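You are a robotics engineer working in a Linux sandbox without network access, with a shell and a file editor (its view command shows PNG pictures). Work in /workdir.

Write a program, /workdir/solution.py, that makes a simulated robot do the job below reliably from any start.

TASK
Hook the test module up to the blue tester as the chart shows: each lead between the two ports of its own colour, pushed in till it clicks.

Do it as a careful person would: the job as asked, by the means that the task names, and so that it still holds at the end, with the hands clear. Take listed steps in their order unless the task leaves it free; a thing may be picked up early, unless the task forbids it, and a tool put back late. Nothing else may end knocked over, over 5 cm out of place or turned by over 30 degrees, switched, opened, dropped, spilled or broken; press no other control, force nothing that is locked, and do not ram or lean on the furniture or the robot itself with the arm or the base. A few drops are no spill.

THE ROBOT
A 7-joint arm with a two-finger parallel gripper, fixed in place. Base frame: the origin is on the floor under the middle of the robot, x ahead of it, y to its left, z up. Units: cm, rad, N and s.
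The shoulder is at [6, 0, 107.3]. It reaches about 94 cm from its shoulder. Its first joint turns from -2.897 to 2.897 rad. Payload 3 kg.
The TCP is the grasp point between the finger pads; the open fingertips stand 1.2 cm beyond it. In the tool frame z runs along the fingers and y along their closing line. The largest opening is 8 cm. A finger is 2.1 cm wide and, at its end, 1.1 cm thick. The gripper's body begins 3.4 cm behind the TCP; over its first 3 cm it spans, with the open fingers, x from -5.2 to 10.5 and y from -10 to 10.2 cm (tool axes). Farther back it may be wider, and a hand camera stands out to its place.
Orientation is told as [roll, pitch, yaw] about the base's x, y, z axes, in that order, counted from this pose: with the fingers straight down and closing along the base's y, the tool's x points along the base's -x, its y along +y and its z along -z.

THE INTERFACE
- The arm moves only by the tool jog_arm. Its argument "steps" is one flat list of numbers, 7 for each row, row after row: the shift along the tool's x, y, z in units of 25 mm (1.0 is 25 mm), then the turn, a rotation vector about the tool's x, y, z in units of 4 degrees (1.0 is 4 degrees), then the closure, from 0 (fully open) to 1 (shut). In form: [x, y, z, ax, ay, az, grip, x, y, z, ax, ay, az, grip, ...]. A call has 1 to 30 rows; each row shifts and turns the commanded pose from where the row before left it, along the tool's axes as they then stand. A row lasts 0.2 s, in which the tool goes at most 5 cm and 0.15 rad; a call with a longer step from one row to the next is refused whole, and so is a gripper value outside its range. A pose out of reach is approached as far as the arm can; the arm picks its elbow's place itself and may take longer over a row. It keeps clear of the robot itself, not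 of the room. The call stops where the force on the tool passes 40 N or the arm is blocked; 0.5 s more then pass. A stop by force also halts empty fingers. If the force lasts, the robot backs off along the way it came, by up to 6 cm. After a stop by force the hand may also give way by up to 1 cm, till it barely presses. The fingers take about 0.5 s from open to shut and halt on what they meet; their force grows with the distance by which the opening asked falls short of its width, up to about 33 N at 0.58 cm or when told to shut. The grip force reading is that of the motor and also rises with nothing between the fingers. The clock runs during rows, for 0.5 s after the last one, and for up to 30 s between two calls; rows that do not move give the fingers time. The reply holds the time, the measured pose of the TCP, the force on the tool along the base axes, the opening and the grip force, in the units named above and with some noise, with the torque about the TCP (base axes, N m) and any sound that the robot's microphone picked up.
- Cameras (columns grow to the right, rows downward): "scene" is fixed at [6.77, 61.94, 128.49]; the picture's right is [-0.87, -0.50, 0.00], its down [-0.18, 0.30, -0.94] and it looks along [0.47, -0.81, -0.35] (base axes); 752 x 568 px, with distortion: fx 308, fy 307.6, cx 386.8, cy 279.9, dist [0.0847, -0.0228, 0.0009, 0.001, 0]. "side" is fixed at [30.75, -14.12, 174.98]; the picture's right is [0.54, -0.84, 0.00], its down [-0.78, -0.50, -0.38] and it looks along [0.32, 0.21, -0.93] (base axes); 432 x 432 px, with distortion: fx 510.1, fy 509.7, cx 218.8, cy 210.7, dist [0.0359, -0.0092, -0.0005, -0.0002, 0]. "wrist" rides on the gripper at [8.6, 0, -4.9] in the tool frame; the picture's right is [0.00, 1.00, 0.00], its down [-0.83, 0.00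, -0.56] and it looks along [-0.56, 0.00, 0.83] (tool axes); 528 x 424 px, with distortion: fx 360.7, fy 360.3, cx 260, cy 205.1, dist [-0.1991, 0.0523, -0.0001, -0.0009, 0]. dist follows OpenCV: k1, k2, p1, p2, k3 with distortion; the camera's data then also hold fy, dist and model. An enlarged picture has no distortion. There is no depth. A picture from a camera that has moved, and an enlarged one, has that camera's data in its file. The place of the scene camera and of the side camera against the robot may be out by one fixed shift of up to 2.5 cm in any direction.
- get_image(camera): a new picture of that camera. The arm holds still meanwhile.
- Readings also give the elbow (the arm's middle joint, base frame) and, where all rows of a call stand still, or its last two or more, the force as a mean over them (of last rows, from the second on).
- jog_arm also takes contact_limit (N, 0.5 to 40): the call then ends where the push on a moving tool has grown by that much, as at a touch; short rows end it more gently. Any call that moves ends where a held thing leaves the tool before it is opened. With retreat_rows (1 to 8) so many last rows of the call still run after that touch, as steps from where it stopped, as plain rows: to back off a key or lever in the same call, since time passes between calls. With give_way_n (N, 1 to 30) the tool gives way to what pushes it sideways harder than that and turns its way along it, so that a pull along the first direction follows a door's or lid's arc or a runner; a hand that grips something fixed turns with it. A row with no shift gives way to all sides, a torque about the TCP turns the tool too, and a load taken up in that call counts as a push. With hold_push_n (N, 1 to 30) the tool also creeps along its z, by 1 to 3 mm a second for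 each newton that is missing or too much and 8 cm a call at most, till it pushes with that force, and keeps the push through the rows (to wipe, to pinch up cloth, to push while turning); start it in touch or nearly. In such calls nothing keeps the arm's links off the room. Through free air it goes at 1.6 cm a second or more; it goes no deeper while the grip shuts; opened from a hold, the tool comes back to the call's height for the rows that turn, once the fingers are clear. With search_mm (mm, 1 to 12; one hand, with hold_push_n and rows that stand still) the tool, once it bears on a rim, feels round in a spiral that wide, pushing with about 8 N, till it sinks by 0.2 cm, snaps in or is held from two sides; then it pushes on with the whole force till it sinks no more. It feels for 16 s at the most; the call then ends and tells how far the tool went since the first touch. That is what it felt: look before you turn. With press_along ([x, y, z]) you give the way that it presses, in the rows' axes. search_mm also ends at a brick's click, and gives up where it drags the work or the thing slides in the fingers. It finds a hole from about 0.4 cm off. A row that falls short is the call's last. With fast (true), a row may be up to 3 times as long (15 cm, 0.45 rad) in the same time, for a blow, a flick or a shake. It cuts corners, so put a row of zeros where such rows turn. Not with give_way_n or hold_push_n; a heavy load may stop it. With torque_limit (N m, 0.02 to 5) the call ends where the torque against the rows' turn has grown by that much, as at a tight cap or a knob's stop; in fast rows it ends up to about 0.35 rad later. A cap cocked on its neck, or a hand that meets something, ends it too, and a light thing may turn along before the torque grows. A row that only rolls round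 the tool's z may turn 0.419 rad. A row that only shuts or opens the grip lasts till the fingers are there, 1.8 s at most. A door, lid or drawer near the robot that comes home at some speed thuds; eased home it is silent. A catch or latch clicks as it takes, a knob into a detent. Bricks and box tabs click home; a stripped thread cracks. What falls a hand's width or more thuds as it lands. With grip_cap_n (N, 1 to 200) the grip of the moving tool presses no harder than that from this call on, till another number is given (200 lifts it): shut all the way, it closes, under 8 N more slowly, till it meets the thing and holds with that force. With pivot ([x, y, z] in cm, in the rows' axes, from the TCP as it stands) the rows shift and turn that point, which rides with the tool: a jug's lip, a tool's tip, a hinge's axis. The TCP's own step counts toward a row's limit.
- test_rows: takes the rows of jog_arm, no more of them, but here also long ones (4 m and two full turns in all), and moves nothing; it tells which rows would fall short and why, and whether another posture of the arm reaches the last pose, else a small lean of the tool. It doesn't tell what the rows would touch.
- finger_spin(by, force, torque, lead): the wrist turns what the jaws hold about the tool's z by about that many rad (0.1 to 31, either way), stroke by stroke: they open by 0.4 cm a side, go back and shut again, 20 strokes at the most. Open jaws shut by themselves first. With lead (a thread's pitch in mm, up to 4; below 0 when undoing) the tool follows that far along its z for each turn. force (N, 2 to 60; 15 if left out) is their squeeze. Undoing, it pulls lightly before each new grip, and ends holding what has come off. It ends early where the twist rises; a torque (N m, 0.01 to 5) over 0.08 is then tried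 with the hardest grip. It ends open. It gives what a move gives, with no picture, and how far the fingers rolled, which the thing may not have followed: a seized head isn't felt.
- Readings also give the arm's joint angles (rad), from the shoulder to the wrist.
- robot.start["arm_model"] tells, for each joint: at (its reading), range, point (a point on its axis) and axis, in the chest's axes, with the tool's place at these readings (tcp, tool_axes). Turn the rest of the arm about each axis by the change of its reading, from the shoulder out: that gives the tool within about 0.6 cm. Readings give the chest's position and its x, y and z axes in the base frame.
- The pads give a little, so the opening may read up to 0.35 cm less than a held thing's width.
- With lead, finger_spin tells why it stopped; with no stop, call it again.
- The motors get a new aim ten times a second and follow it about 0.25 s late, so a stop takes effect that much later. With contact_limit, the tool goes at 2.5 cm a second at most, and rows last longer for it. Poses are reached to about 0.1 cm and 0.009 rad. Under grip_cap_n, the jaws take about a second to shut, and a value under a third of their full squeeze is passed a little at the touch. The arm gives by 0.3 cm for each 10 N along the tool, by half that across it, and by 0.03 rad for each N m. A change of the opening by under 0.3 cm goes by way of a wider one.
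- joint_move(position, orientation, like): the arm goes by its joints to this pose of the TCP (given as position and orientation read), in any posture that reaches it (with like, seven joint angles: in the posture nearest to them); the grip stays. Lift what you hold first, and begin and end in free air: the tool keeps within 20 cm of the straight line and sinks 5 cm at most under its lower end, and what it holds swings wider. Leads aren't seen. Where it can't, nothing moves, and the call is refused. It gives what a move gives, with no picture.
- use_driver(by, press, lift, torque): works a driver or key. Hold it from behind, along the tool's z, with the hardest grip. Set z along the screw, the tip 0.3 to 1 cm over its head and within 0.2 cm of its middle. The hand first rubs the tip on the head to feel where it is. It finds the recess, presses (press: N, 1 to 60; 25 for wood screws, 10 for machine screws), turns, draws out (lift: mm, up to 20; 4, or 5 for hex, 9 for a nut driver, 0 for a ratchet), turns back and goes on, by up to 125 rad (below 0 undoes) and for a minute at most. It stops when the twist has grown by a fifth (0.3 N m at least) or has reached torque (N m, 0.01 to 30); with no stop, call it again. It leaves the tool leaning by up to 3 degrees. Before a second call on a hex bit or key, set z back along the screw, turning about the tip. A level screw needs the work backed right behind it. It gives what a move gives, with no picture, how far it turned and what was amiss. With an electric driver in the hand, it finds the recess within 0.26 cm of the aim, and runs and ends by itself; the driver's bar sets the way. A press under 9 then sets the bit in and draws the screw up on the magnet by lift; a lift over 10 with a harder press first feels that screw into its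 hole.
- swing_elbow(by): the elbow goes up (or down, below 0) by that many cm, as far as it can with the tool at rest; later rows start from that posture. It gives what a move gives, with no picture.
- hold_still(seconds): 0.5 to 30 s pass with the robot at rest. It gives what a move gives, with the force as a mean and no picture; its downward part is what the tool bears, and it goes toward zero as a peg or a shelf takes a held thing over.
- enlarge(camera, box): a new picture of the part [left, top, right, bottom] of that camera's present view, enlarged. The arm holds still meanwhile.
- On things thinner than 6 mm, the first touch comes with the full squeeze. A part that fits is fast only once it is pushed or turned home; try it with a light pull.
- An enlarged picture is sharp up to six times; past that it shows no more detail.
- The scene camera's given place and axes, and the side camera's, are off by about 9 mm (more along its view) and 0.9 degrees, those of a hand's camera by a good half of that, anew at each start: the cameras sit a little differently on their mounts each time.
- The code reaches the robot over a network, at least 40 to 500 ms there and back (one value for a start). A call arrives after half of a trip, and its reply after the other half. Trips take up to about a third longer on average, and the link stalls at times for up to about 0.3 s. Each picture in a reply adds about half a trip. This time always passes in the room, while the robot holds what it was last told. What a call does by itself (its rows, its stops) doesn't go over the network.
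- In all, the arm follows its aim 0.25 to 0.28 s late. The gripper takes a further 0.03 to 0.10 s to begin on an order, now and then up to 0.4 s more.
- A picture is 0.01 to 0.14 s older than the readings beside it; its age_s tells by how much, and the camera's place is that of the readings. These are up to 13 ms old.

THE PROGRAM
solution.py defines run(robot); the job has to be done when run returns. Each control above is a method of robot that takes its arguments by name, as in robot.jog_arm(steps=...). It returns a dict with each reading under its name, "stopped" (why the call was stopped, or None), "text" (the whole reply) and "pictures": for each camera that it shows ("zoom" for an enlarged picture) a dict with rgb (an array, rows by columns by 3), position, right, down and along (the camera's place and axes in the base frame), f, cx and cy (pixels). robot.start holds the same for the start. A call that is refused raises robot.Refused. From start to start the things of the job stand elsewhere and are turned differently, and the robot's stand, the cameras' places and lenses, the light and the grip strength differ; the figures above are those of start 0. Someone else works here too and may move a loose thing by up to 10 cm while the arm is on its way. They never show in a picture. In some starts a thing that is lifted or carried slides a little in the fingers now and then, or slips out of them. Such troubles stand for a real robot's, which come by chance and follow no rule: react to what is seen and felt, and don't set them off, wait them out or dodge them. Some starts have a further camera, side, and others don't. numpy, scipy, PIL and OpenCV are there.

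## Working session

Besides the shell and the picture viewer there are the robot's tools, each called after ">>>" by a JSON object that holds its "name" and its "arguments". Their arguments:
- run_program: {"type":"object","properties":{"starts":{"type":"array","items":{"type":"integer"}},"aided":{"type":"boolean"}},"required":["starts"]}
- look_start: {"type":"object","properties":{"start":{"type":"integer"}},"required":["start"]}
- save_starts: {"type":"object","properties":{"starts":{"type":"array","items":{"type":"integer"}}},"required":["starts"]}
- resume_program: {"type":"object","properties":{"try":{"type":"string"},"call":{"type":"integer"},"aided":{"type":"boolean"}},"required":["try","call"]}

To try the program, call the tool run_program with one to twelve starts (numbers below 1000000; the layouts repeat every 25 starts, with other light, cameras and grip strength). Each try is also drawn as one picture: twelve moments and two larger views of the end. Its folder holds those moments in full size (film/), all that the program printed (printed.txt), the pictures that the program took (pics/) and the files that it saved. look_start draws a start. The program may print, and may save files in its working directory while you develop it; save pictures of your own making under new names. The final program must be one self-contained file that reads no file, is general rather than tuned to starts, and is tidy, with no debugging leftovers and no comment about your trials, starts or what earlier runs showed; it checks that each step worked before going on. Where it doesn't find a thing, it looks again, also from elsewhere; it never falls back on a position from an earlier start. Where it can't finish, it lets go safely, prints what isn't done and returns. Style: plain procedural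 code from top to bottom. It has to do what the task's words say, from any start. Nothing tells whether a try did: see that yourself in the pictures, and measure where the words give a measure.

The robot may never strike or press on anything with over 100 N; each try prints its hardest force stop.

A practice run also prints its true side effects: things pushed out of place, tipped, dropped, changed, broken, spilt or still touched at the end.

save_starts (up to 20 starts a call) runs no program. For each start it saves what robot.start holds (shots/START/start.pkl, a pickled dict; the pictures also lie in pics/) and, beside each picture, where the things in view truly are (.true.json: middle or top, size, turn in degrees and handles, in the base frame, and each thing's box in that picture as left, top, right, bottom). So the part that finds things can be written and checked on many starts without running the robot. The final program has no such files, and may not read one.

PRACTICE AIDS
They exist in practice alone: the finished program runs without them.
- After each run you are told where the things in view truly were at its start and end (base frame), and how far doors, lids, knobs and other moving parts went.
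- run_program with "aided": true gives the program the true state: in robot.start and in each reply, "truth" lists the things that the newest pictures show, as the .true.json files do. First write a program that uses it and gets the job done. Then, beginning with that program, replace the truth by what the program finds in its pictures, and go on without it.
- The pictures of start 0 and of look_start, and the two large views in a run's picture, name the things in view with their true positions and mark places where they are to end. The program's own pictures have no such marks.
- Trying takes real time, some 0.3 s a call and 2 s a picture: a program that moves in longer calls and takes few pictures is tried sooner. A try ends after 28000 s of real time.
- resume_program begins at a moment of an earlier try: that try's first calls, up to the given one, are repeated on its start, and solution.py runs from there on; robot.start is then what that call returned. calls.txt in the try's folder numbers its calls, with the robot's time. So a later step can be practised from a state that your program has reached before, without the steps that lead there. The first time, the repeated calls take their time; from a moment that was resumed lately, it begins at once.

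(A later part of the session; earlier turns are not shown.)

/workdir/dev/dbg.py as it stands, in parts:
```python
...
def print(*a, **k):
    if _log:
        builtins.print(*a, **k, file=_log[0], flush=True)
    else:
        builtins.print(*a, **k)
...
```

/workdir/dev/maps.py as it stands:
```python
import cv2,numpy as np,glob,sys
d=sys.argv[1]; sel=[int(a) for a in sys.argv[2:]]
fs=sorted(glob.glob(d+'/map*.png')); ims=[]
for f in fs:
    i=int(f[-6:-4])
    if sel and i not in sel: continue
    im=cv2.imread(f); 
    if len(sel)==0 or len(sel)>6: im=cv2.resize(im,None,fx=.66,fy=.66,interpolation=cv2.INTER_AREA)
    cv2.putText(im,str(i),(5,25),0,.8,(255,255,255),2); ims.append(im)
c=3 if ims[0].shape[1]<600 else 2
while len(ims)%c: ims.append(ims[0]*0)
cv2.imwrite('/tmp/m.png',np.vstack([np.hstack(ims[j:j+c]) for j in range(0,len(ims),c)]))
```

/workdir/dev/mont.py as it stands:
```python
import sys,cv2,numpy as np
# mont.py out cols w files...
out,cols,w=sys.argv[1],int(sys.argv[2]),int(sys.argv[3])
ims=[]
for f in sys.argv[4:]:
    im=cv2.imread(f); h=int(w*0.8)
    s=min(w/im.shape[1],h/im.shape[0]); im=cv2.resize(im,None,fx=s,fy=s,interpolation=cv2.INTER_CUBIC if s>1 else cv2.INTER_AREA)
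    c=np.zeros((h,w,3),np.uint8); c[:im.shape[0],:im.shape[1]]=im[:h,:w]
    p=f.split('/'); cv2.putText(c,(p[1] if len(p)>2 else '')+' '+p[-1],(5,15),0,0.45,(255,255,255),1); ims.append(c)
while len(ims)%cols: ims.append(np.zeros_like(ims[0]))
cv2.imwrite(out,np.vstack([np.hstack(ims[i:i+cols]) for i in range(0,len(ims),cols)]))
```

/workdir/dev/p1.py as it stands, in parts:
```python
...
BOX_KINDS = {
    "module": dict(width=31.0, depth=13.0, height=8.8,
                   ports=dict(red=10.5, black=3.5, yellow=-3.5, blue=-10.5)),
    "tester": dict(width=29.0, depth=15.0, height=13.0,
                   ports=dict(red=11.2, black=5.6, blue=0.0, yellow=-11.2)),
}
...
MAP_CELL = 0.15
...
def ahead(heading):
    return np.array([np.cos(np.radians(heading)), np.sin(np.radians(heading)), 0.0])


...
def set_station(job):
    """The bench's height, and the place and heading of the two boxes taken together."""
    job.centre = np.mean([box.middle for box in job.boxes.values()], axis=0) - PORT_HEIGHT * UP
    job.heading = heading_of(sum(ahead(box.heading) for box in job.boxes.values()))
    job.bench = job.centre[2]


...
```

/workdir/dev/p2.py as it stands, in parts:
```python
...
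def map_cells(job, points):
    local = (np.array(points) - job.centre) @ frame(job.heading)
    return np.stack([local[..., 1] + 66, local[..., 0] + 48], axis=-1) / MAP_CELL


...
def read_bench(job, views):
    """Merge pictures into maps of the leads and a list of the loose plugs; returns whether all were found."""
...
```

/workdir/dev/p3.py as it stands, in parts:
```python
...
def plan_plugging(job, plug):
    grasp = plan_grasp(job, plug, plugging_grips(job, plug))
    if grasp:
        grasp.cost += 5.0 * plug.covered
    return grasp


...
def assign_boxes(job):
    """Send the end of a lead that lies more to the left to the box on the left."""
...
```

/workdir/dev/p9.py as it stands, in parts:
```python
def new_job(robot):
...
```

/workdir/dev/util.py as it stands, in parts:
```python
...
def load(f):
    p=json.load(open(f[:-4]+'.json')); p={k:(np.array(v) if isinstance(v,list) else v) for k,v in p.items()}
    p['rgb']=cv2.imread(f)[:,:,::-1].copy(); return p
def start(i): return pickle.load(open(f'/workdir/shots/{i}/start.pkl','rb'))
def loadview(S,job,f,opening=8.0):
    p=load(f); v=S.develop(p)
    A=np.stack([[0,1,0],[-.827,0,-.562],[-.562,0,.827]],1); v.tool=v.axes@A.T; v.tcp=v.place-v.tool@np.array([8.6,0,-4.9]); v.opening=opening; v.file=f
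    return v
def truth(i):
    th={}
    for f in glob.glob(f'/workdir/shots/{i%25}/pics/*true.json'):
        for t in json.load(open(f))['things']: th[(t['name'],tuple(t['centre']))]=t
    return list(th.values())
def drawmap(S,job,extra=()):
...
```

View /tmp/m.png

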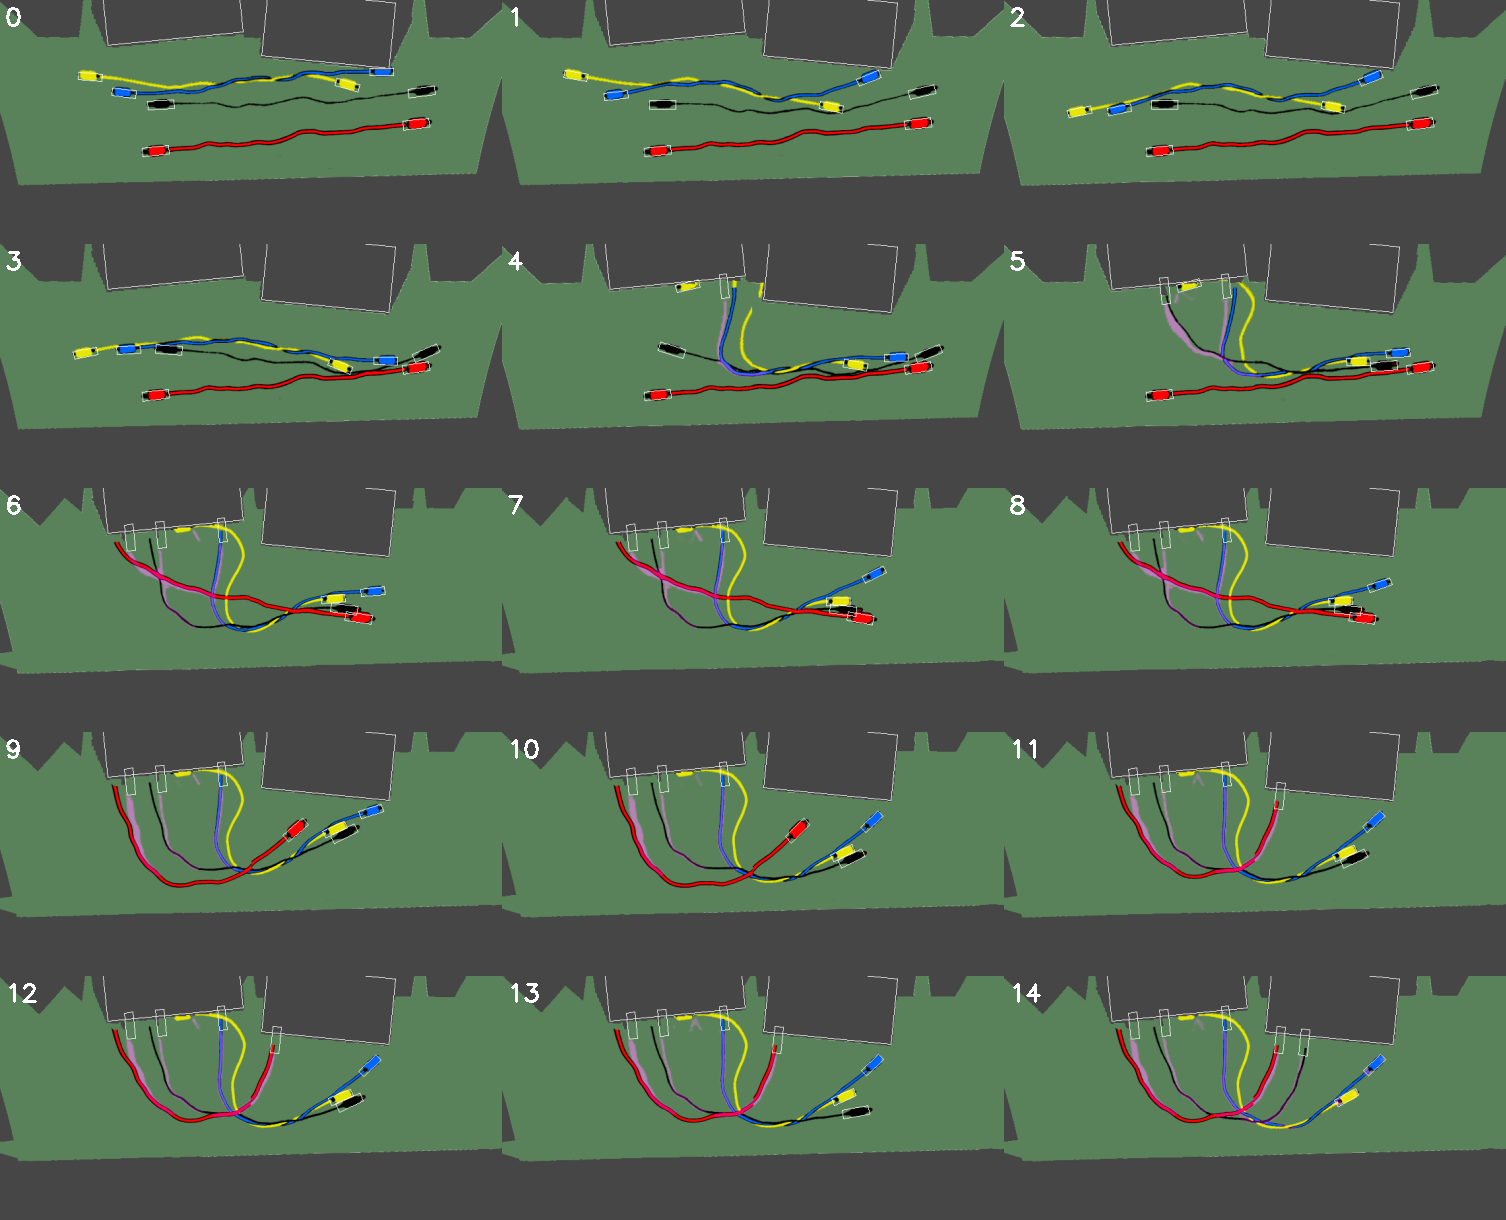

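View /workdir/runs/010_start4/film.png

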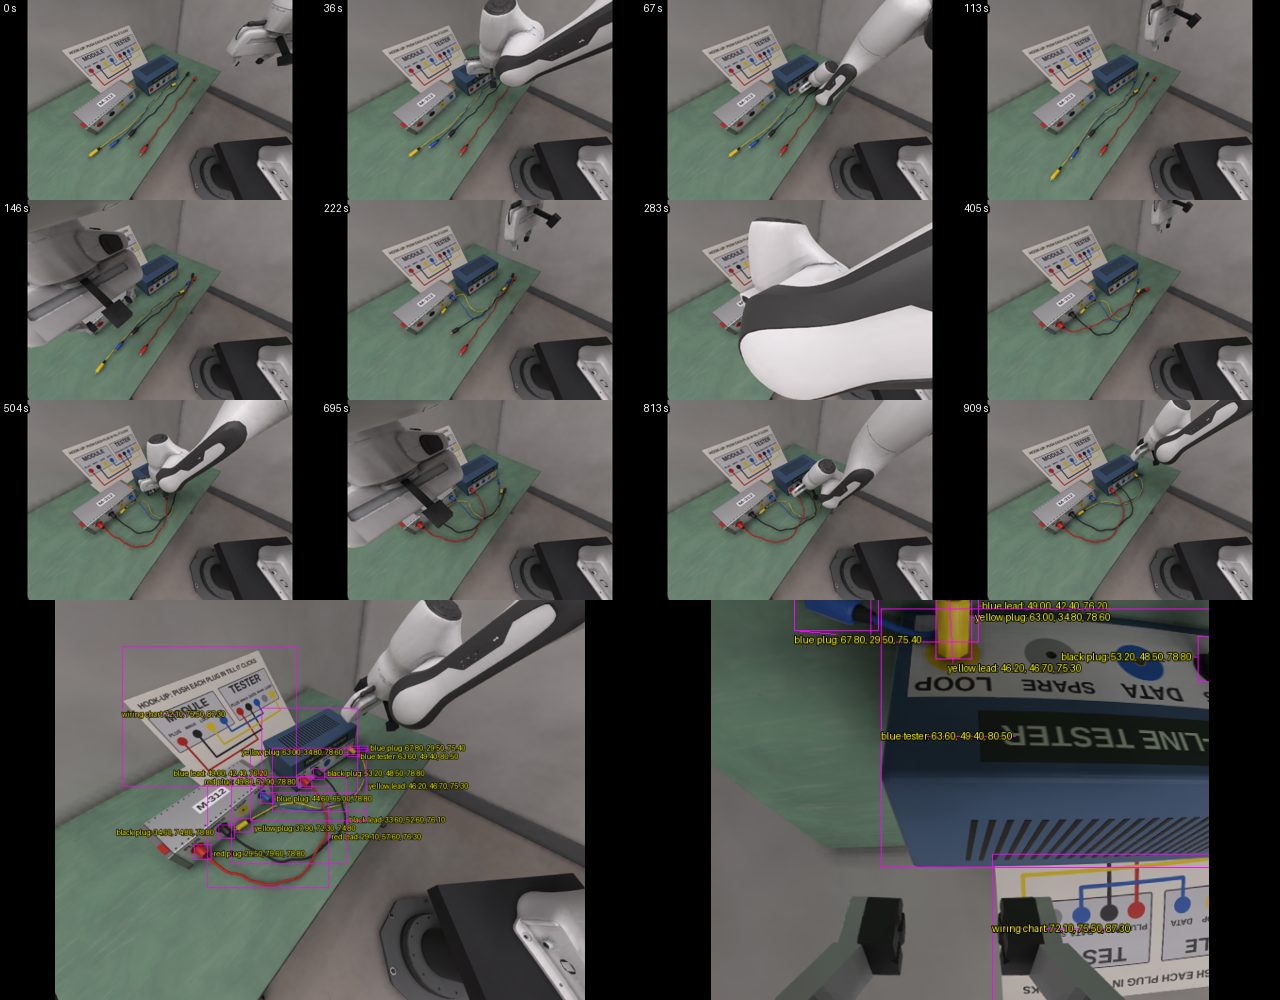

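```bash
cd /workdir; nproc; for s in 24 12; do echo == $s; grep -v '^  look\|^  push\|^  seating' runs/010_start$s/log.txt | cut -c1-170; done; ls runs/008_start4; cat /tmp/a.py
```

```text
2
== 24
DBG calib [16, 13] 0.1 [(array([63.11, 43.48, 78.8 ]), np.float64(43.94)), (array([42.86, 71.4 , 78.81]), np.float64(42.91))]
   opt pl m-blue -1.5+2.1   opt pl m-yellow 0.1+1.3
0 plug_in blue module t 63.5 8 / 8
  touch [ 0.02 -0.03  0.38] [-0.5, -0.8, 2.4]
  grip 1.54 [-0.04  0.01  0.38] [-0.05  0.    0.43] F[0.8, 0.3, 2.7] c2.2 [0.6, 0, 30.0, 0.0, 0.12] False
  carry h13.0 True None 1.5 F[0.3, 0.3, -0.4]
   opt pl m-yellow 0.2+2.1   opt pl m-red 1.1+0.0
1 plug_in red module t 126.4 7 / 7
  grip 1.92 [-0.05 -0.06 -0.07] [-0.06 -0.06 -0.09] F[-0.4, 0.2, -0.2] c0.0 [0.6, 0, 20.0, 0.0, 0.12] False
  carry h8.5 True None 1.92 F[0.6, 0.0, -0.4]
   opt pl m-yellow 0.5+0.0
2 plug_in yellow module t 186.3 6 / 6
  grip 1.56 [-0.01 -0.09  0.1 ] [ 0.   -0.09  0.1 ] F[0.5, -0.3, 0.4] c0.0 [0.6, 0, 20.0, 0.0, 0.12] False
  carry h13.0 True None 1.56 F[-0.4, 0.1, -0.8]
   opt ra t-yellow -5.6+1.3
3 rake yellow tester t 249.3 5 / 5
  rake down [ 0.22 -0.35 -0.11] None [-0.2, -0.3, -0.5]
  rake end [ 3.07 -0.27 -0.13] stopped in row 14: the force o [-1.2, -0.3, 2.0]
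   opt ra t-yellow -2.6+0.5
4 rake yellow tester t 280.6 5 / 5
  rake down [-0.14 -0.18 -0.07] None [-0.1, 0.0, 0.4]
  rake end [-0.18 -0.25 -0.06] None [-0.7, 0.7, 0.3]
   opt pl m-black 1.4+0.0
5 plug_in black module t 313.8 5 / 5
  grip 1.93 [0.02 0.01 0.08] [0.02 0.02 0.06] F[0.4, -0.3, -0.1] c0.0 [0.6, 0, 20.0, 0.0, 0.12] False
  carry h8.5 True None 1.93 F[-0.4, -0.1, 0.0]
   opt pl t-red 1.4+0.0
6 plug_in red tester t 373.5 4 / 4
   opt pl t-black 3.5+0.7
7 plug_in black tester t 385.3 4 / 4
  grip 1.93 [0.09 0.02 0.1 ] [0.09 0.02 0.08] F[0.4, -0.7, -0.2] c0.7 [0.8, 0, 30.0, 0.0, 0.12] False
  carry h17.0 True None 1.93 F[-0.5, -0.4, -0.5]
   opt pl t-red 4.0+0.2   opt sh t-red 4.0+1.6   opt pl t-yellow 4.2+2.2
8 plug_in red tester t 448.9 3 / 3
   opt sh t-red 4.0+1.7   opt pl t-yellow 4.2+1.9   opt pl t-blue 4.9+0.0
9 plug_in blue tester t 460.6 3 / 3
  grip 1.54 [-0.02  0.03  0.05] [-0.04  0.04  0.06] F[-0.1, -0.1, 0.6] c0.0 [0.8, 0, 30.0, 0.0, 0.12] False
  carry h17.0 True None 1.54 F[0.4, 0.7, -0.7]
   opt sh t-red 4.0+2.4   opt pl t-yellow 4.2+0.9
10 plug_in yellow tester t 530.5 2 / 2
  grip 1.56 [0.07 0.04 0.01] [0.06 0.04 0.  ] F[0.0, -0.7, 0.1] c0.9 [0.8, 8, 30.0, 0.0, 0.12] False
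  carry h17.0 True None 1.55 F[-0.6, 0.1, -1.7]
   opt sh t-red 3.8+1.9
11 shift red tester t 588.6 1 / 1
  grip 1.94 [-0.01  0.01 -0.16] [-0.03 -0.   -0.16] F[-0.2, -0.2, 0.9] c0.6 [0.5, 0, 5.0, 0, 0.15] False
  carry h8.5 True None 1.94 F[1.1, 0.4, -0.4]
   opt pl t-red 8.8+0.0
12 plug_in red tester t 639.7 1 / 1
  grip 1.92 [-0.06 -0.11 -0.09] [-0.07 -0.12 -0.1 ] F[0.1, -0.3, 0.3] c0.0 [0.8, 0, 30.0, 0.0, 0.12] False
  carry h17.0 True None 1.92 F[1.8, -0.1, -0.8]
  check tester red q1.00 out -0.19
  check tester black q0.84 out -0.16
  check tester yellow q1.00 out -0.12
  check tester blue q1.00 out -0.22

Not done (no loose plug can be found and reached). Not plugged in: blue in the module, yellow in the module, black in the module, red in the module.
== 12
DBG calib [15, 15] 0.152 [(array([61.84, 47.08, 78.84]), np.float64(41.66)), (array([38.19, 71.87, 78.82]), np.float64(50.19))]
   opt pl m-blue -1.5+3.7   opt pl m-black -0.2+0.0
0 plug_in black module t 58.3 8 / 8
  grip 1.94 [-0.04 -0.03 -0.13] [-0.03 -0.01 -0.04] F[0.6, 0.4, 0.3] c0.0 [0.6, 0, 20.0, 0.0, 0.12] False
  carry h8.5 True None 1.93 F[0.2, -0.6, 0.0]
   opt pl m-blue -1.5+9.6   opt pl m-yellow 0.7+0.9   opt sh m-blue 1.5+3.8
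1 plug_in yellow module t 114.0 7 / 7
  touch [-0.04  0.1   1.64] [-2.7, -0.9, 2.0]
   opt pl m-blue -1.5+9.2   opt sh m-blue 1.5+3.7   opt pl m-red 2.1+0.1
2 plug_in red module t 145.2 7 / 7
  grip 1.94 [ 0.   -0.08 -0.02] [ 0.   -0.08 -0.03] F[-0.6, 0.0, 0.7] c0.0 [0.6, 0, 20.0, 0.0, 0.12] False
  carry h8.5 True None 1.97 F[-0.1, -0.4, -0.8]
   opt sh m-blue -2.5+1.1
3 shift blue module t 201.2 6 / 6
  grip 1.6 [-0.07  0.16 -0.12] [-0.08  0.17 -0.11] F[-0.5, -0.3, 1.1] c1.0 [0.5, 0, 28.0, -10, 0.15] False
  carry h8.5 True None 1.6 F[-0.1, 0.3, -0.2]
   opt pl m-blue -1.5+0.1
4 plug_in blue module t 246.4 6 / 6
  grip 1.56 [-0.12 -0.01  0.15] [-0.1  -0.12  0.19] F[0.1, -0.5, -0.6] c0.1 [0.6, 0, 20.0, 0.0, 0.12] False
  carry h13.0 True None 1.55 F[-0.1, 0.0, -1.4]
  search [0.19 0.06 0.05] 'time: 296.5\nposition: [44.57, 63.67, 79.77]\norientation: [-0.321, -0.31, 0.977]\nwrist_force: [0.4, 2.3, -0.3]\nmean force: [-6.76, -5.88, 1.
   opt pl t-red 2.8+inf   opt pl t-black 3.2+0.5
5 plug_in black tester t 309.0 5 / 5
  grip 1.9 [ 0.02 -0.01  0.08] [ 0.01 -0.02  0.09] F[0.6, -1.2, 0.2] c0.5 [0.8, 8, 30.0, 0.0, 0.12] False
  carry h17.0 True None 1.89 F[0.5, 0.5, -0.3]
   opt pl t-red 2.8+inf   opt pl m-yellow 3.7+0.9   opt sh m-yellow 3.7+0.6   opt pl t-yellow 4.2+1.5
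6 shift yellow module t 372.9 4 / 4
  grip 1.56 [-0.03  0.06 -0.06] [-0.02  0.06 -0.04] F[-1.1, 0.4, 0.6] c0.5 [-0.7, 0, 5.0, 0, 0.15] False
  carry h8.5 True None 1.55 F[-0.1, 0.0, -0.9]
   opt pl t-red 2.8+1.2   opt pl m-yellow 3.7+0.0
7 plug_in yellow module t 416.1 4 / 4
  grip 1.55 [-0.09 -0.02  0.04] [-0.09 -0.02  0.04] F[0.3, 0.2, -0.4] c0.0 [0.6, 0, 20.0, 0.0, 0.12] False
  carry h13.0 True None 1.55 F[0.7, 0.4, -0.8]
   opt pl t-red 2.8+0.1
8 plug_in red tester t 477.8 3 / 3
  grip 1.93 [0.13 0.07 0.11] [0.11 0.07 0.02] F[0.7, -1.0, 1.4] c0.1 [0.8, 0, 30.0, 0.0, 0.12] False
  carry h17.0 True None 1.92 F[0.1, -1.2, -0.3]
   opt pl t-yellow 4.2+0.9   opt pl t-blue 4.9+0.2
9 plug_in yellow tester t 539.3 2 / 2
  grip 1.61 [ 0.15 -0.06  0.03] [ 0.18 -0.02 -0.02] F[0.3, -2.6, 3.2] c0.9 [0.8, 0, 30.0, 0.0, 0.12] False
  carry h17.0 True None 1.57 F[-0.4, -0.2, -0.8]
  search [-0.26 -0.06  0.07] 'time: 583.9\nposition: [67.39, 36.95, 79.72]\norientation: [-0.002, -0.506, 0.73]\nwrist_force: [-0.5, -1.7, 0.6]\nmean force: [-5.43, -6.27
   opt ra t-blue -5.5+1.3
10 rake blue tester t 597.1 1 / 1
  rake down [ 0.01 -0.06 -0.05] None [-0.2, 0.7, 1.1]
  rake end [5.12 7.35 0.03] stopped in row 9: the force on [-0.9, 2.1, 0.0]
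   opt ra t-blue -2.5+1.4
11 rake blue tester t 628.0 1 / 1
  rake down [ 0.1  -0.06  2.42] stopped in row 23: the force o [-0.5, 0.9, 2.8]
   opt ra t-blue 0.5+1.5
12 rake blue tester t 653.4 1 / 1
  rake down [-0.05  0.01  0.12] None [1.3, 1.3, 2.8]
  rake end [ 0.06  0.09 -0.01] None [-0.9, 1.2, -1.2]
   opt pl t-blue 4.9+0.1
13 plug_in blue tester t 687.0 1 / 1
  grip 1.56 [ 0.09 -0.07 -0.05] [ 0.09 -0.02 -0.04] F[-0.3, 1.4, 0.9] c0.1 [0.8, 0, 30.0, 0.0, 0.12] False
  carry h17.0 True None 1.57 F[0.9, -0.2, 0.9]
  check tester red q1.00 out -0.19
  check tester black q0.76 out -0.11
  check tester yellow q0.00 out 0.00
  check tester blue q1.00 out -0.23
  check tester yellow q0.00 out 0.00
   opt pl t-yellow 7.2+0.0
14 plug_in yellow tester t 783.4 1 / 5
  grip 1.6 [ 0.02 -0.01 -0.02] [ 0.03 -0.02 -0.01] F[0.7, -0.2, 0.3] c0.0 [0.8, 0, 30.0, 0.0, 0.12] False
  carry h17.0 True None 1.56 F[-0.6, 0.7, -1.3]
Not done (too many attempts). Not plugged in: blue in the module, yellow in the module, black in the module, red in the module.
calls.txt
film
film.png
pics
printed.txt
solution.py
state.pkl
import sys,time; sys.path.insert(0,'dev'); sys.path.insert(0,'/tmp')
from util import *; import sol as S; from sol import *
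for d in sorted(glob.glob('runs/008*')):
    i=int(d.split('start')[1]); job=new_job(SimpleNamespace(start=start(i))); st=pickle.load(open(d+'/state.pkl','rb')); job.mount=st['mount']; job.boxes=st['boxes']; set_station(job)
    vs=[loadview(S,job,f) for f in sorted(glob.glob(d+'/pics/*wrist.png'))[-2:]]
    t=time.time(); ok=read_bench(job,vs); t1=time.time(); assign_boxes(job); print(i,ok,[p.colour for p in job.plugs if p.covered]); m=next_move(job); print(f'   {t1-t:.1f} {time.time()-t1:.1f}')
```

```bash
cd /workdir; awk '$0 ~ /t *=? *3(7[0-9]|8[0-9])/' runs/010_start24/calls.txt | cut -c1-260 | head -20; head -c 1200 runs/010_start24/calls.txt; cat runs/010_start24/printed.txt | head -30
```

```text
1 1.4 s joint_move
2 2.9 s hold_still
3 3.2 s get_image
4 5.3 s joint_move
5 6.7 s hold_still
6 7.0 s get_image
7 8.9 s joint_move
8 10.3 s hold_still
9 10.8 s get_image
10 13.8 s joint_move
11 15.2 s hold_still
12 15.6 s get_image
13 18.4 s jog_arm
14 19.8 s hold_still
15 20.1 s get_image
16 24.0 s jog_arm
17 25.4 s hold_still
18 25.8 s get_image
19 28.7 s jog_arm
20 30.2 s hold_still
21 30.5 s get_image
22 32.7 s jog_arm
23 35.1 s joint_move
24 36.5 s hold_still
25 36.9 s get_image
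26 40.0 s jog_arm
27 41.5 s hold_still
28 41.9 s get_image
29 45.7 s jog_arm
30 47.1 s hold_still
31 47.5 s get_image
32 50.0 s jog_arm
33 51.5 s hold_still
34 51.9 s get_image
35 54.5 s jog_arm
36 57.1 s joint_move
37 58.6 s hold_still
38 58.9 s get_image
39 62.0 s joint_move
40 63.5 s hold_still
41 63.9 s get_image
42 72.1 s joint_move
43 73.7 s jog_arm
44 75.1 s hold_still
45 75.5 s get_image
46 77.2 s jog_arm
47 78.7 s hold_still
48 79.0 s get_image
49 81.0 s jog_arm
50 82.2 s jog_arm
51 83.2 s jog_arm
52 84.3 s jog_arm
53 86.6 s jog_arm
54 87.9 s jog_arm
55 99.1 s jog_arm
56 102.8 s jog_arm
57 103.8 s jog_arm
58 104.9 s jog_arm
59 106.0 s jog_arm
60 107.4 s hold_still
61 107.7 s get_image
62 109.8NOT done no loose plug can be found and reached ['blue in the module', 'yellow in the module', 'black in the module', 'red in the module']
```

```bash
cd /workdir; cat > /tmp/e.py <<'E'
import sys,time; sys.path.insert(0,'dev'); sys.path.insert(0,'/tmp')
from util import *; import sol as S; from sol import *
ims=[]
for d in sorted(glob.glob('runs/008*')):
    i=int(d.split('start')[1]); job=new_job(SimpleNamespace(start=start(i))); st=pickle.load(open(d+'/state.pkl','rb')); job.mount=st['mount']; job.boxes=st['boxes']; set_station(job)
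    vs=[loadview(S,job,f) for f in sorted(glob.glob(d+'/pics/*wrist.png'))[-2:]]
    ok=read_bench(job,vs); assign_boxes(job); im=S.drawmap(job)
    for p in job.plugs:
        g=plan_plugging(job,p); a=map_cells(job,p.middle); H,W=job.map['red'].shape; c=(int(W-1-a[0]-60),int(H-1-a[1]-30))
        cv2.putText(im,'X' if g is None else f'{g.cost:.0f}',(c[0]-8,c[1]-10),0,.7,(255,255,255),2)
    sh=map_cells(job,[6,0,74]); 
    cv2.circle(im,(int(W-1-sh[0]-60),int(H-1-sh[1]-30)),int(80/MAP_CELL),(200,200,200),1)
    im=cv2.resize(im,None,fx=.66,fy=.66,interpolation=cv2.INTER_AREA); cv2.putText(im,str(i),(5,25),0,.8,(255,255,255),2); ims.append(im)
cv2.imwrite('/tmp/m.png',np.vstack([np.hstack(ims[j:j+3]) for j in range(0,len(ims),3)]))
E
python /tmp/e.py
```

```text
(no output)
```

View /tmp/m.png

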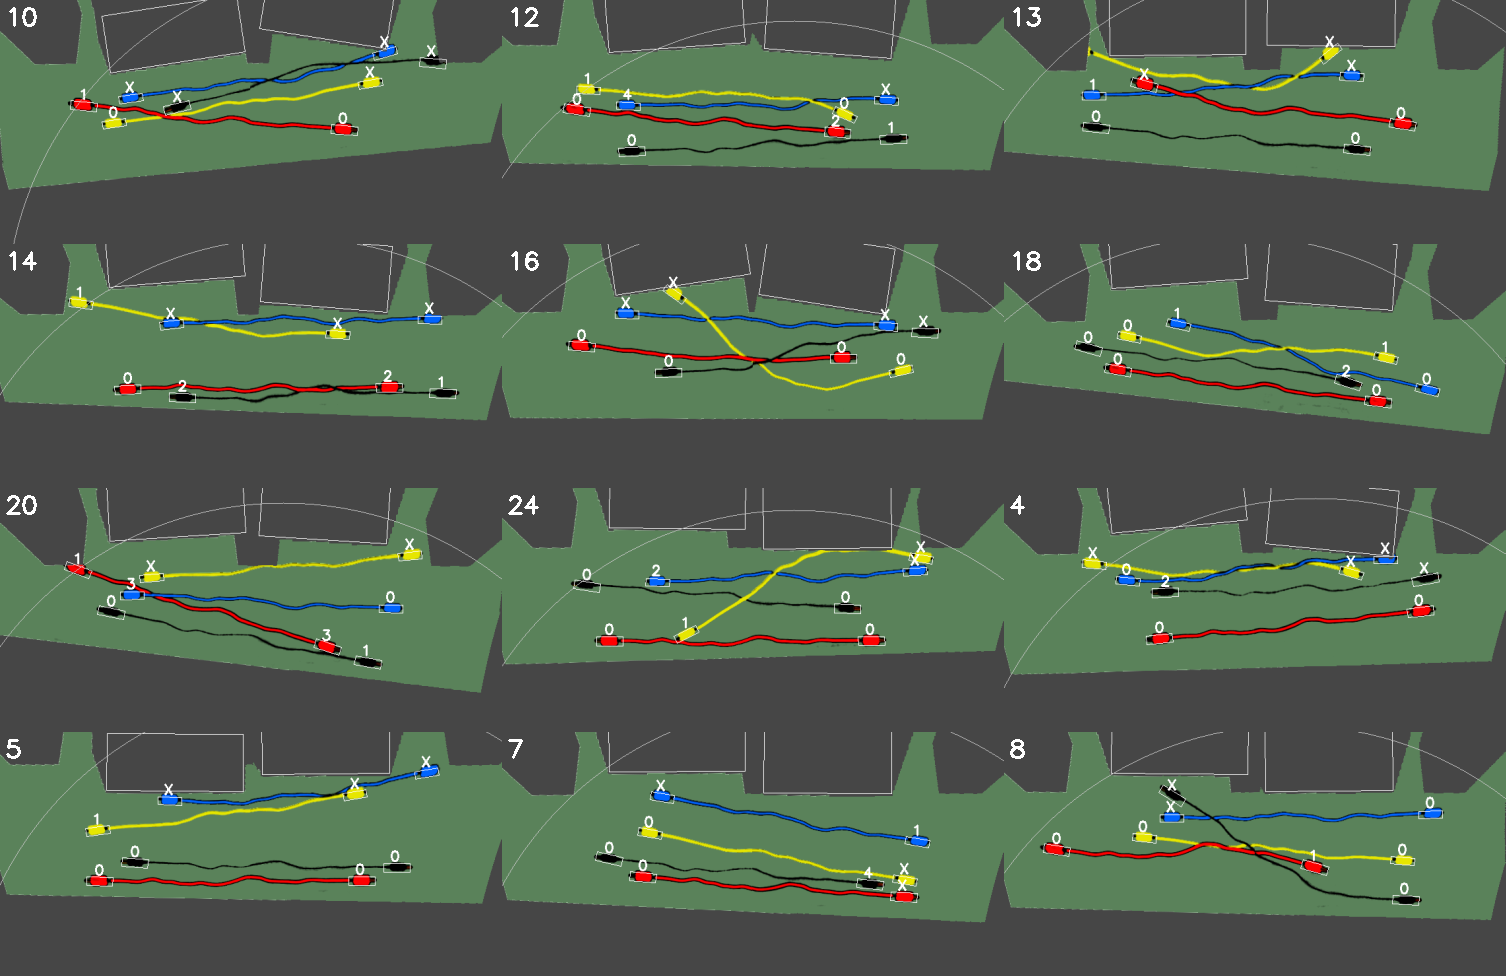

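```bash
cd /workdir; cat > /tmp/f.py <<'E'
import sys,time; sys.path.insert(0,'dev'); sys.path.insert(0,'/tmp')
from util import *; import sol as S; from sol import *
for d in sorted(glob.glob('runs/008*')):
    i=int(d.split('start')[1]); job=new_job(SimpleNamespace(start=start(i))); st=pickle.load(open(d+'/state.pkl','rb')); job.mount=st['mount']; job.boxes=st['boxes']; set_station(job)
    vs=[loadview(S,job,f) for f in sorted(glob.glob(d+'/pics/*wrist.png'))[-2:]]
    ok=read_bench(job,vs); T=truth(i); out=[]
    for p in job.plugs:
        ds=[np.linalg.norm(np.array(t['centre'])[:2]-p.middle[:2]) for t in T if t['name']==p.colour+' plug']
        out.append(f'{p.colour[:3]}{min(ds):.1f}')
    for k,b in job.boxes.items():
        t=[t for t in T if k in t['name']][0]; c=b.middle+ahead(b.heading)*BOX_KINDS[k]['depth']/2
        out.append(f'{k}{np.linalg.norm(np.array(t["centre"])[:2]-c[:2]):.1f}')
    print(i,*out)
E
python /tmp/f.py; ls runs/010_start4/pics | sed -n 1,60p | grep png | tr '\n' ' '; grep -n get_image runs/010_start4/calls.txt | sed -n 16,30p | tr '\n' ' '
```

```text
000_scene.png 000_side.png 000_wrist.png 003_wrist.png 007_wrist.png 011_wrist.png 014_wrist.png 018_wrist.png 022_wrist.png 027_wrist.png 030_wrist.png 034_wrist.png 038_wrist.png 043_wrist.png 046_wrist.png 061_wrist.png 064_wrist.png 080_wrist.png 084_wrist.png 100_wrist.png 104_wrist.png 109_wrist.png 112_wrist.png 126_wrist.png 138_wrist.png 142_wrist.png 147_wrist.png 150_wrist.png 164_wrist.png 174_wrist.png 68:68 113.9 s get_image 81:81 143.8 s get_image 84:84 147.8 s get_image 88:88 157.5 s get_image 91:91 160.4 s get_image 103:103 189.2 s get_image 113:113 219.1 s get_image 116:116 223.4 s get_image 120:120 234.6 s get_image 123:123 237.5 s get_image 136:136 259.3 s get_image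 145:145 272.0 s get_image 148:148 275.6 s get_image 152:152 286.0 s get_image 155:155 288.8 s get_image Traceback (most recent call last):
  File "/tmp/f.py", line 11, in <module>
    t=[t for t in T if k in t['name']][0]; c=b.middle+ahead(b.heading)*BOX_KINDS[k]['depth']/2
      ~~~~~~~~~~~~~~~~~~~~~~~~~~~~~~~~^^^
IndexError: list index out of range
```

```bash
cd /workdir; sed -i "s/t=\[t for t in T if k in t\['name'\]\]\[0\]/t=[t for t in T if t['name'] in dict(module=('test module','module','module M-312'),tester=('blue tester',))[k] or (k=='module' and 'odule' in t['name'])] or [dict(centre=[0,0,0])]; t=t[0]/" /tmp/f.py; python -c "
import sys; sys.path.insert(0,'dev')
from util import *
print({t['name'] for t in truth(4)})"; python /tmp/f.py; cd runs/010_start4/pics; python ../../../dev/mont.py /tmp/m.png 3 528 109_wrist.png 112_wrist.png 126_wrist.png
```

```text
{'red plug', 'yellow plug', 'black plug', 'blue lead', 'red lead', 'black lead', 'blue plug', 'yellow lead'}
10 red0.1 blu0.1 red0.3 yel0.1 yel0.2 bla0.4 blu0.1 bla0.2 module78.9 tester75.6
12 red0.3 bla0.2 blu0.1 yel0.1 bla0.4 blu0.1 red0.1 yel0.1 tester85.2 module87.7
13 red0.4 blu0.1 bla0.4 red0.2 blu0.0 bla0.2 yel0.1 tester0.1 module73.4
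14 red0.3 red0.2 bla0.2 yel0.1 blu0.1 bla0.3 yel0.1 blu0.1 module86.6 tester78.0
16 red0.2 yel0.1 red0.3 blu0.1 bla0.3 bla0.3 blu0.1 yel0.1 tester76.0 module80.4
18 red0.2 yel0.2 blu0.0 yel0.1 red0.3 bla0.4 blu0.0 bla0.2 module0.0 tester76.4
20 blu0.1 red0.4 bla0.4 blu0.1 yel0.1 yel0.1 red0.2 bla0.2 module84.7 tester83.9
24 red0.2 red0.2 blu0.1 blu0.1 yel0.1 yel0.1 bla0.4 bla0.3 tester84.1 module89.6
4 red0.2 blu0.1 red0.2 yel0.2 bla0.3 yel0.1 blu0.1 bla0.3 tester80.5 module88.8
5 red0.2 bla0.3 yel0.4 blu0.1 red0.3 yel0.1 blu0.2 bla0.2 tester0.1 module72.7
7 red0.2 red0.2 bla0.3 blu0.0 yel0.1 yel0.1 blu0.0 bla0.2 module79.3 tester0.1
8 bla0.2 blu0.1 yel0.1 yel0.2 blu0.1 red0.2 red0.4 bla0.4 tester77.6 module82.2
```

View /tmp/m.png

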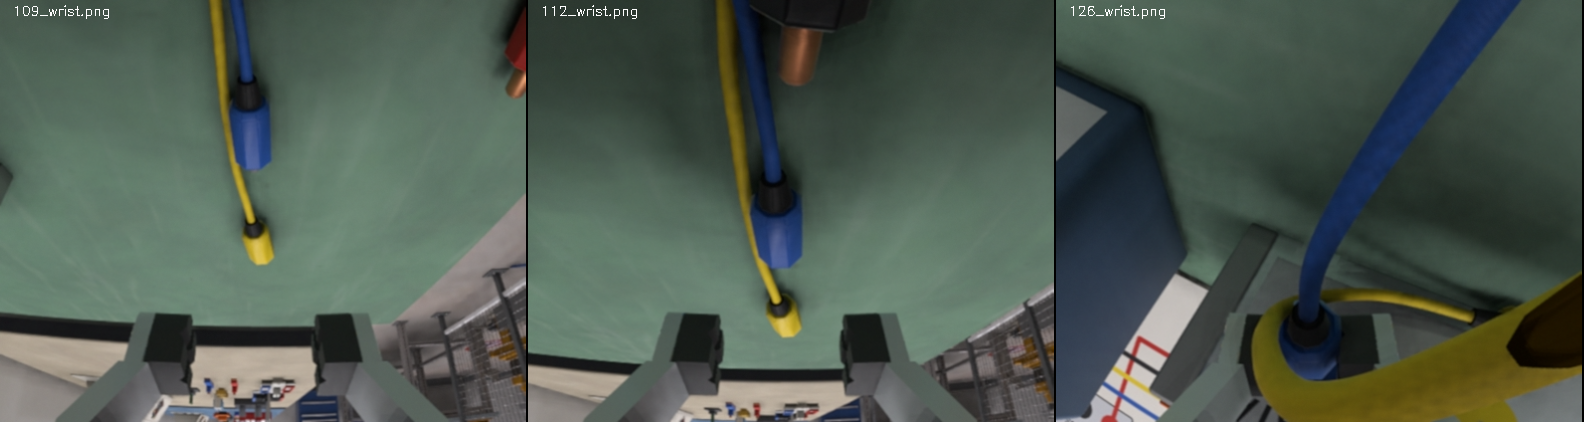

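```bash
cd /workdir; python dev/maps.py runs/010_start12 9 10 11 12 13 14; grep -A12 '^9 plug_in' runs/010_start12/log.txt | cut -c1-420; grep -n 'search' runs/010_start*/log.txt | cut -c1-80;  grep -h 'push[12]' runs/010_start*/log.txt | awk '{print $1,$3,$4,$NF}' | tr '\n' ';'
```

```text
9 plug_in yellow tester t 539.3 2 / 2
  look q1.00 d[-0.12  0.08 -0.  ] h-0.8 r-0.1
  look q1.00 d[-0.02  0.09 -0.05] h-0.9 r-1.8
  grip 1.61 [ 0.15 -0.06  0.03] [ 0.18 -0.02 -0.02] F[0.3, -2.6, 3.2] c0.9 [0.8, 0, 30.0, 0.0, 0.12] False
  seating lean 0 room 3.56
  carry h17.0 True None 1.57 F[-0.4, -0.2, -0.8]
  push1 short 1.14 True F[-0.3 -1.4 -0.2] snaps 0
  search [-0.26 -0.06  0.07] 'time: 583.9\nposition: [67.39, 36.95, 79.72]\norientation: [-0.002, -0.506, 0.73]\nwrist_force: [-0.5, -1.7, 0.6]\nmean force: [-5.43, -6.27, 0.86]\nmoment: [0.04, -0.05, -0.05]\nopening: 1.56\ngrasp_force: 30.2\njoint angles: [0.227, 0.84, 0.265, 1.808, -0.545, 0.04, 0.169]\nelbow: [33.52, 8.68, 122.67]\njoi' snaps 1
   opt ra t-blue -5.5+1.3
10 rake blue tester t 597.1 1 / 1
  rake down [ 0.01 -0.06 -0.05] None [-0.2, 0.7, 1.1]
  rake end [5.12 7.35 0.03] stopped in row 9: the force on [-0.9, 2.1, 0.0]
   opt ra t-blue -2.5+1.4
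runs/010_start12/log.txt:39:  search [0.19 0.06 0.05] 'time: 296.5\nposition: [4
runs/010_start12/log.txt:81:  search [-0.26 -0.06  0.07] 'time: 583.9\nposition:
runs/010_start18/log.txt:10:  search [-0.38 -0.01  0.06] 'time: 99.2\nposition: 
runs/010_start18/log.txt:64:  search [-0.04 -0.03 -0.02] 'time: 427.2\nposition:
runs/010_start4/log.txt:23:  search [-0.2  -0.2   0.16] 'time: 210.3\nposition: 
runs/010_start4/log.txt:96:  search [-0.12  0.09 -0.41] 'time: 904.8\nposition: 
push1 0.73 False 0;push2 0.07 True 1;push1 0.68 False 0;push2 -0.07 True 1;push1 0.74 False 0;push2 0.16 True 1;push1 0.75 False 0;push2 -0.05 False 1;push1 0.75 False 0;push2 -0.11 True 1;push1 0.70 False 0;push2 0.01 True 1;push1 0.86 False 0;push2 -0.02 True 1;push1 0.76 False 0;push2 -0.51 False 1;push1 1.00 True 0;push1 0.67 False 0;push2 -0.01 True 1;push1 0.65 False 0;push2 -0.33 False 1;push1 0.73 False 0;push2 0.00 True 1;push1 1.14 True 0;push1 0.61 False 0;push2 -0.04 True 1;push1 0.74 False 0;push2 -0.13 True 1;push1 0.74 False 0;push2 0.05 True 1;push1 0.73 False 0;push2 -0.16 True 1;push1 0.82 False 0;push2 0.19 True 1;push1 0.70 False 0;push2 -0.03 True 1;push1 0.78 False 0;push2 -0.45 True 1;push1 0.85 True 0;push1 0.72 False 0;push2 0.05 True 1;push1 0.86 False 0;push2 -0.09 True 1;push1 0.72 False 0;push2 -0.00 True 1;push1 0.80 False 0;push2 -0.03 True 1;push1 1.37 True 0;push2 -0.06 True 1;push1 0.83 False 0;push1 0.73 False 0;push2 0.11 True 1;push1 0.60 False 0;push2 -0.14 True 1;push1 0.65 False 0;push2 -0.31 True 1;push1 0.77 True 0;push2 -0.18 True 1;push1 0.64 False 0;push2 -0.25 False 1;push1 0.74 False 0;push2 -0.18 True 1;push1 0.72 False 0;push2 0.04 True 1;push1 0.69 False 0;push2 0.05 True 1;push1 0.61 False 0;push2 -0.15 False 1;push1 0.80 True 0;push2 0.30 True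 0;push1 0.70 False 0;push2 -0.25 True 1;push1 0.78 False 0;push2 -0.73 False 1;push1 0.77 False 0;push2 -0.42 True 1;push1 0.80 False 0;push2 -0.33 False 1;push1 1.00 True 0;
```

View /tmp/m.png

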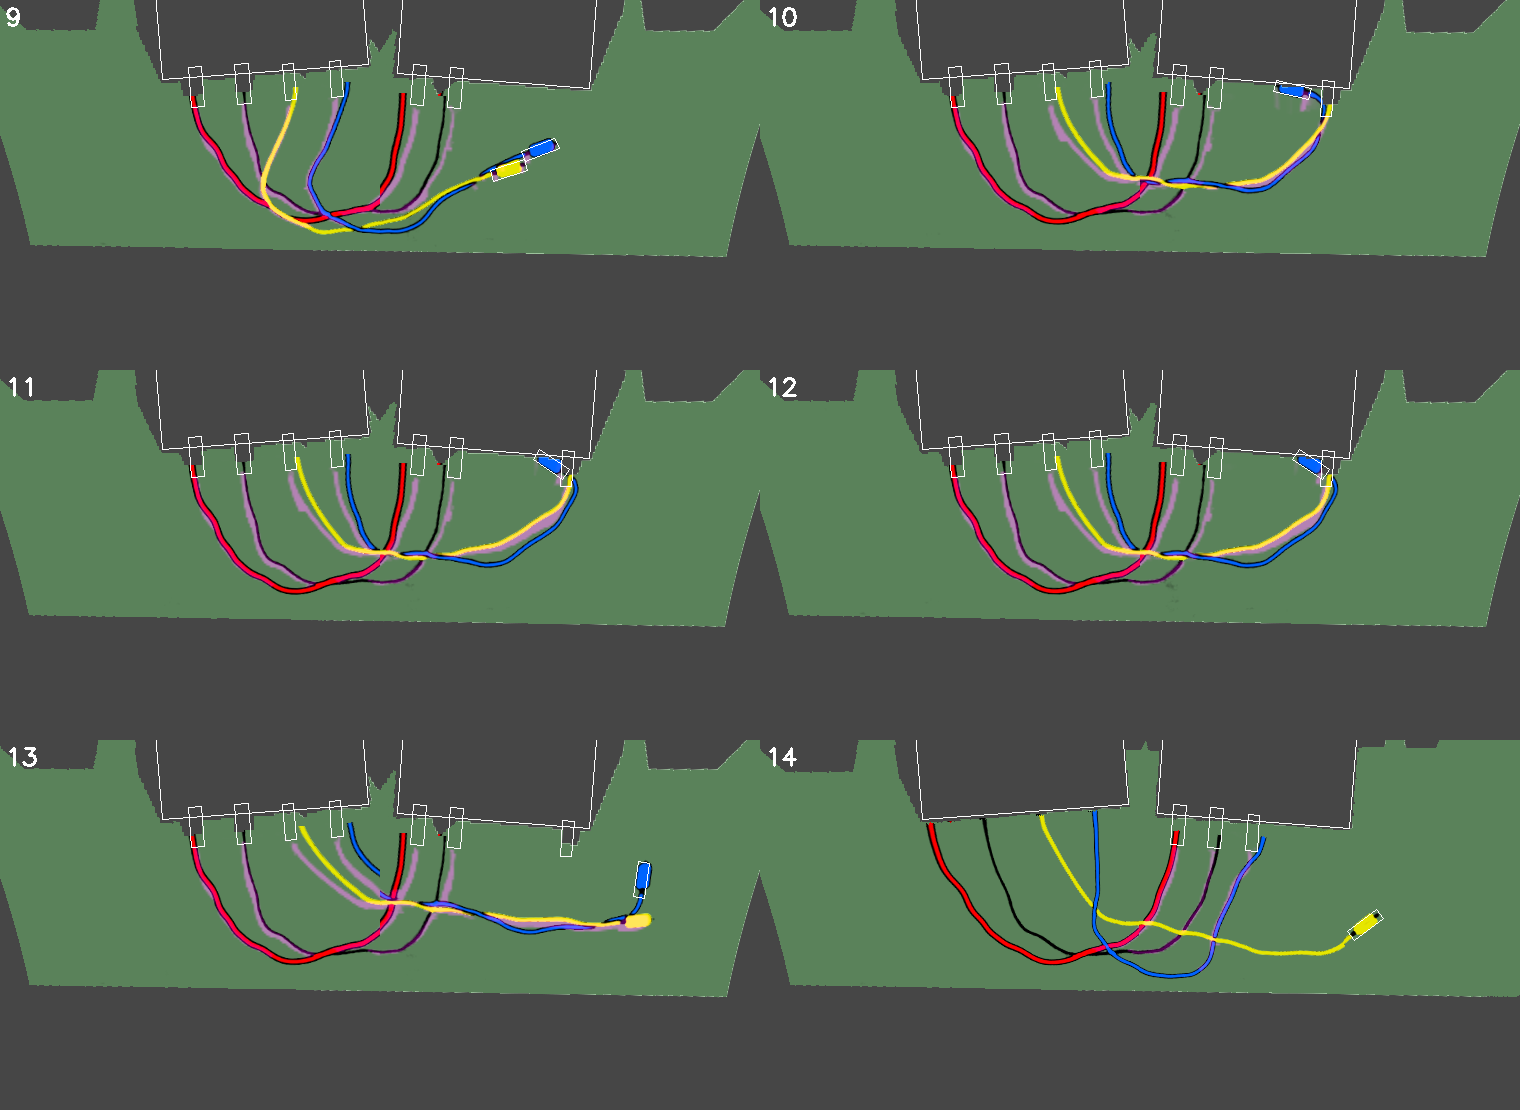

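```bash
cd /workdir; grep -v '^  push\|^  seating\|opt' runs/010_start13/log.txt | cut -c1-150 | head -32; ls runs/010_start13/pics | grep png | head -30 | tr '\n' ' '; cd runs/010_start13/pics; python ../../../dev/mont.py /tmp/m.png 3 528 $(ls *wrist.png | sed -n '3,5p;12,17p')
```

```text
DBG calib [13, 14] 0.12 [(array([51.38, 42.09, 78.87]), np.float64(49.19)), (array([23.38, 62.93, 78.87]), np.float64(50.42))]
0 rake red module t 49.9 8 / 8
  rake down [ 0.03  0.   -0.09] None [-0.3, 0.2, -0.1]
  rake end [ 0.1  -0.03  0.02] None [-0.4, -0.3, 0.0]
1 rake blue tester t 77.5 8 / 8
  rake down [-0.05 -0.   -0.05] None [0.6, -0.3, 0.1]
  rake end [ 0.03  0.08 -0.16] None [-0.6, 0.1, 0.0]
2 plug_in blue module t 107.2 8 / 8
  look q0.95 d[-0.02  0.03 -0.01] h0.9 r-0.1
  look q1.00 d[ 0.17  0.04 -0.09] h0.9 r-3.2
  grip 1.52 [ 0.   -0.    0.16] [-0.03  0.01  0.08] F[0.9, -0.4, 1.2] c0.3 [0.6, 0, 20.0, 0.0, 0.12] False
  carry h13.0 True None 1.51 F[1.5, -0.3, -0.2]
3 shift yellow module t 162.8 7 / 7
  look q0.92 d[-0.12 -0.05  0.  ] h0.4 r0.0
  look q0.91 d[-0.09 -0.05  0.02] h0.8 r1.1
  touch [ 0.03 -0.03  1.53] [-1.2, 0.4, 0.6]
4 plug_in black module t 194.2 7 / 7
  look q0.90 d[-0.05  0.09  0.  ] h-0.1 r-0.0
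  look q0.78 d[ 0.14  0.1  -0.03] h-0.3 r-3.7
  grip 1.88 [0.   0.05 0.08] [0.   0.05 0.08] F[-0.1, -0.5, -0.3] c0.0 [0.6, 0, 20.0, 0.0, 0.12] False
  carry h8.5 True None 1.88 F[1.1, 0.5, 0.8]
5 plug_in red module t 241.8 6 / 6
  look q1.00 d[-0.03  0.09 -0.01] h0.4 r-0.1
  look q1.00 d[ 0.04  0.11 -0.05] h0.4 r-1.4
  touch [-0.04 -0.02  0.91] [0.1, -0.2, 0.9]
6 plug_in red tester t 268.5 6 / 6
  look q1.00 d[-0.04 -0.02 -0.01] h-0.6 r-0.1
  look q1.00 d[ 0.05 -0.01 -0.04] h-0.9 r-2.1
  grip 1.9 [0.08 0.02 0.05] [0.07 0.   0.  ] F[0.9, 0.0, 0.5] c0.5 [0.8, 8, 30.0, 0.0, 0.12] False
  carry h17.0 True None 1.9 F[-1.2, 0.0, -0.4]
7 plug_in black tester t 331.9 5 / 5
  look q0.98 d[ 0.08  0.04 -0.  ] h0.6 r-0.1
000_scene.png 000_side.png 000_wrist.png 003_wrist.png 007_wrist.png 010_wrist.png 014_wrist.png 018_wrist.png 021_wrist.png 026_wrist.png 030_wrist.png 034_wrist.png 037_wrist.png 042_wrist.png 046_wrist.png 060_wrist.png 064_wrist.png 081_wrist.png 084_wrist.png 089_wrist.png 092_wrist.png 105_wrist.png 115_wrist.png 119_wrist.png 124_wrist.png 127_wrist.png 135_wrist.png 139_wrist.png 143_wrist.png 147_wrist.png 
```

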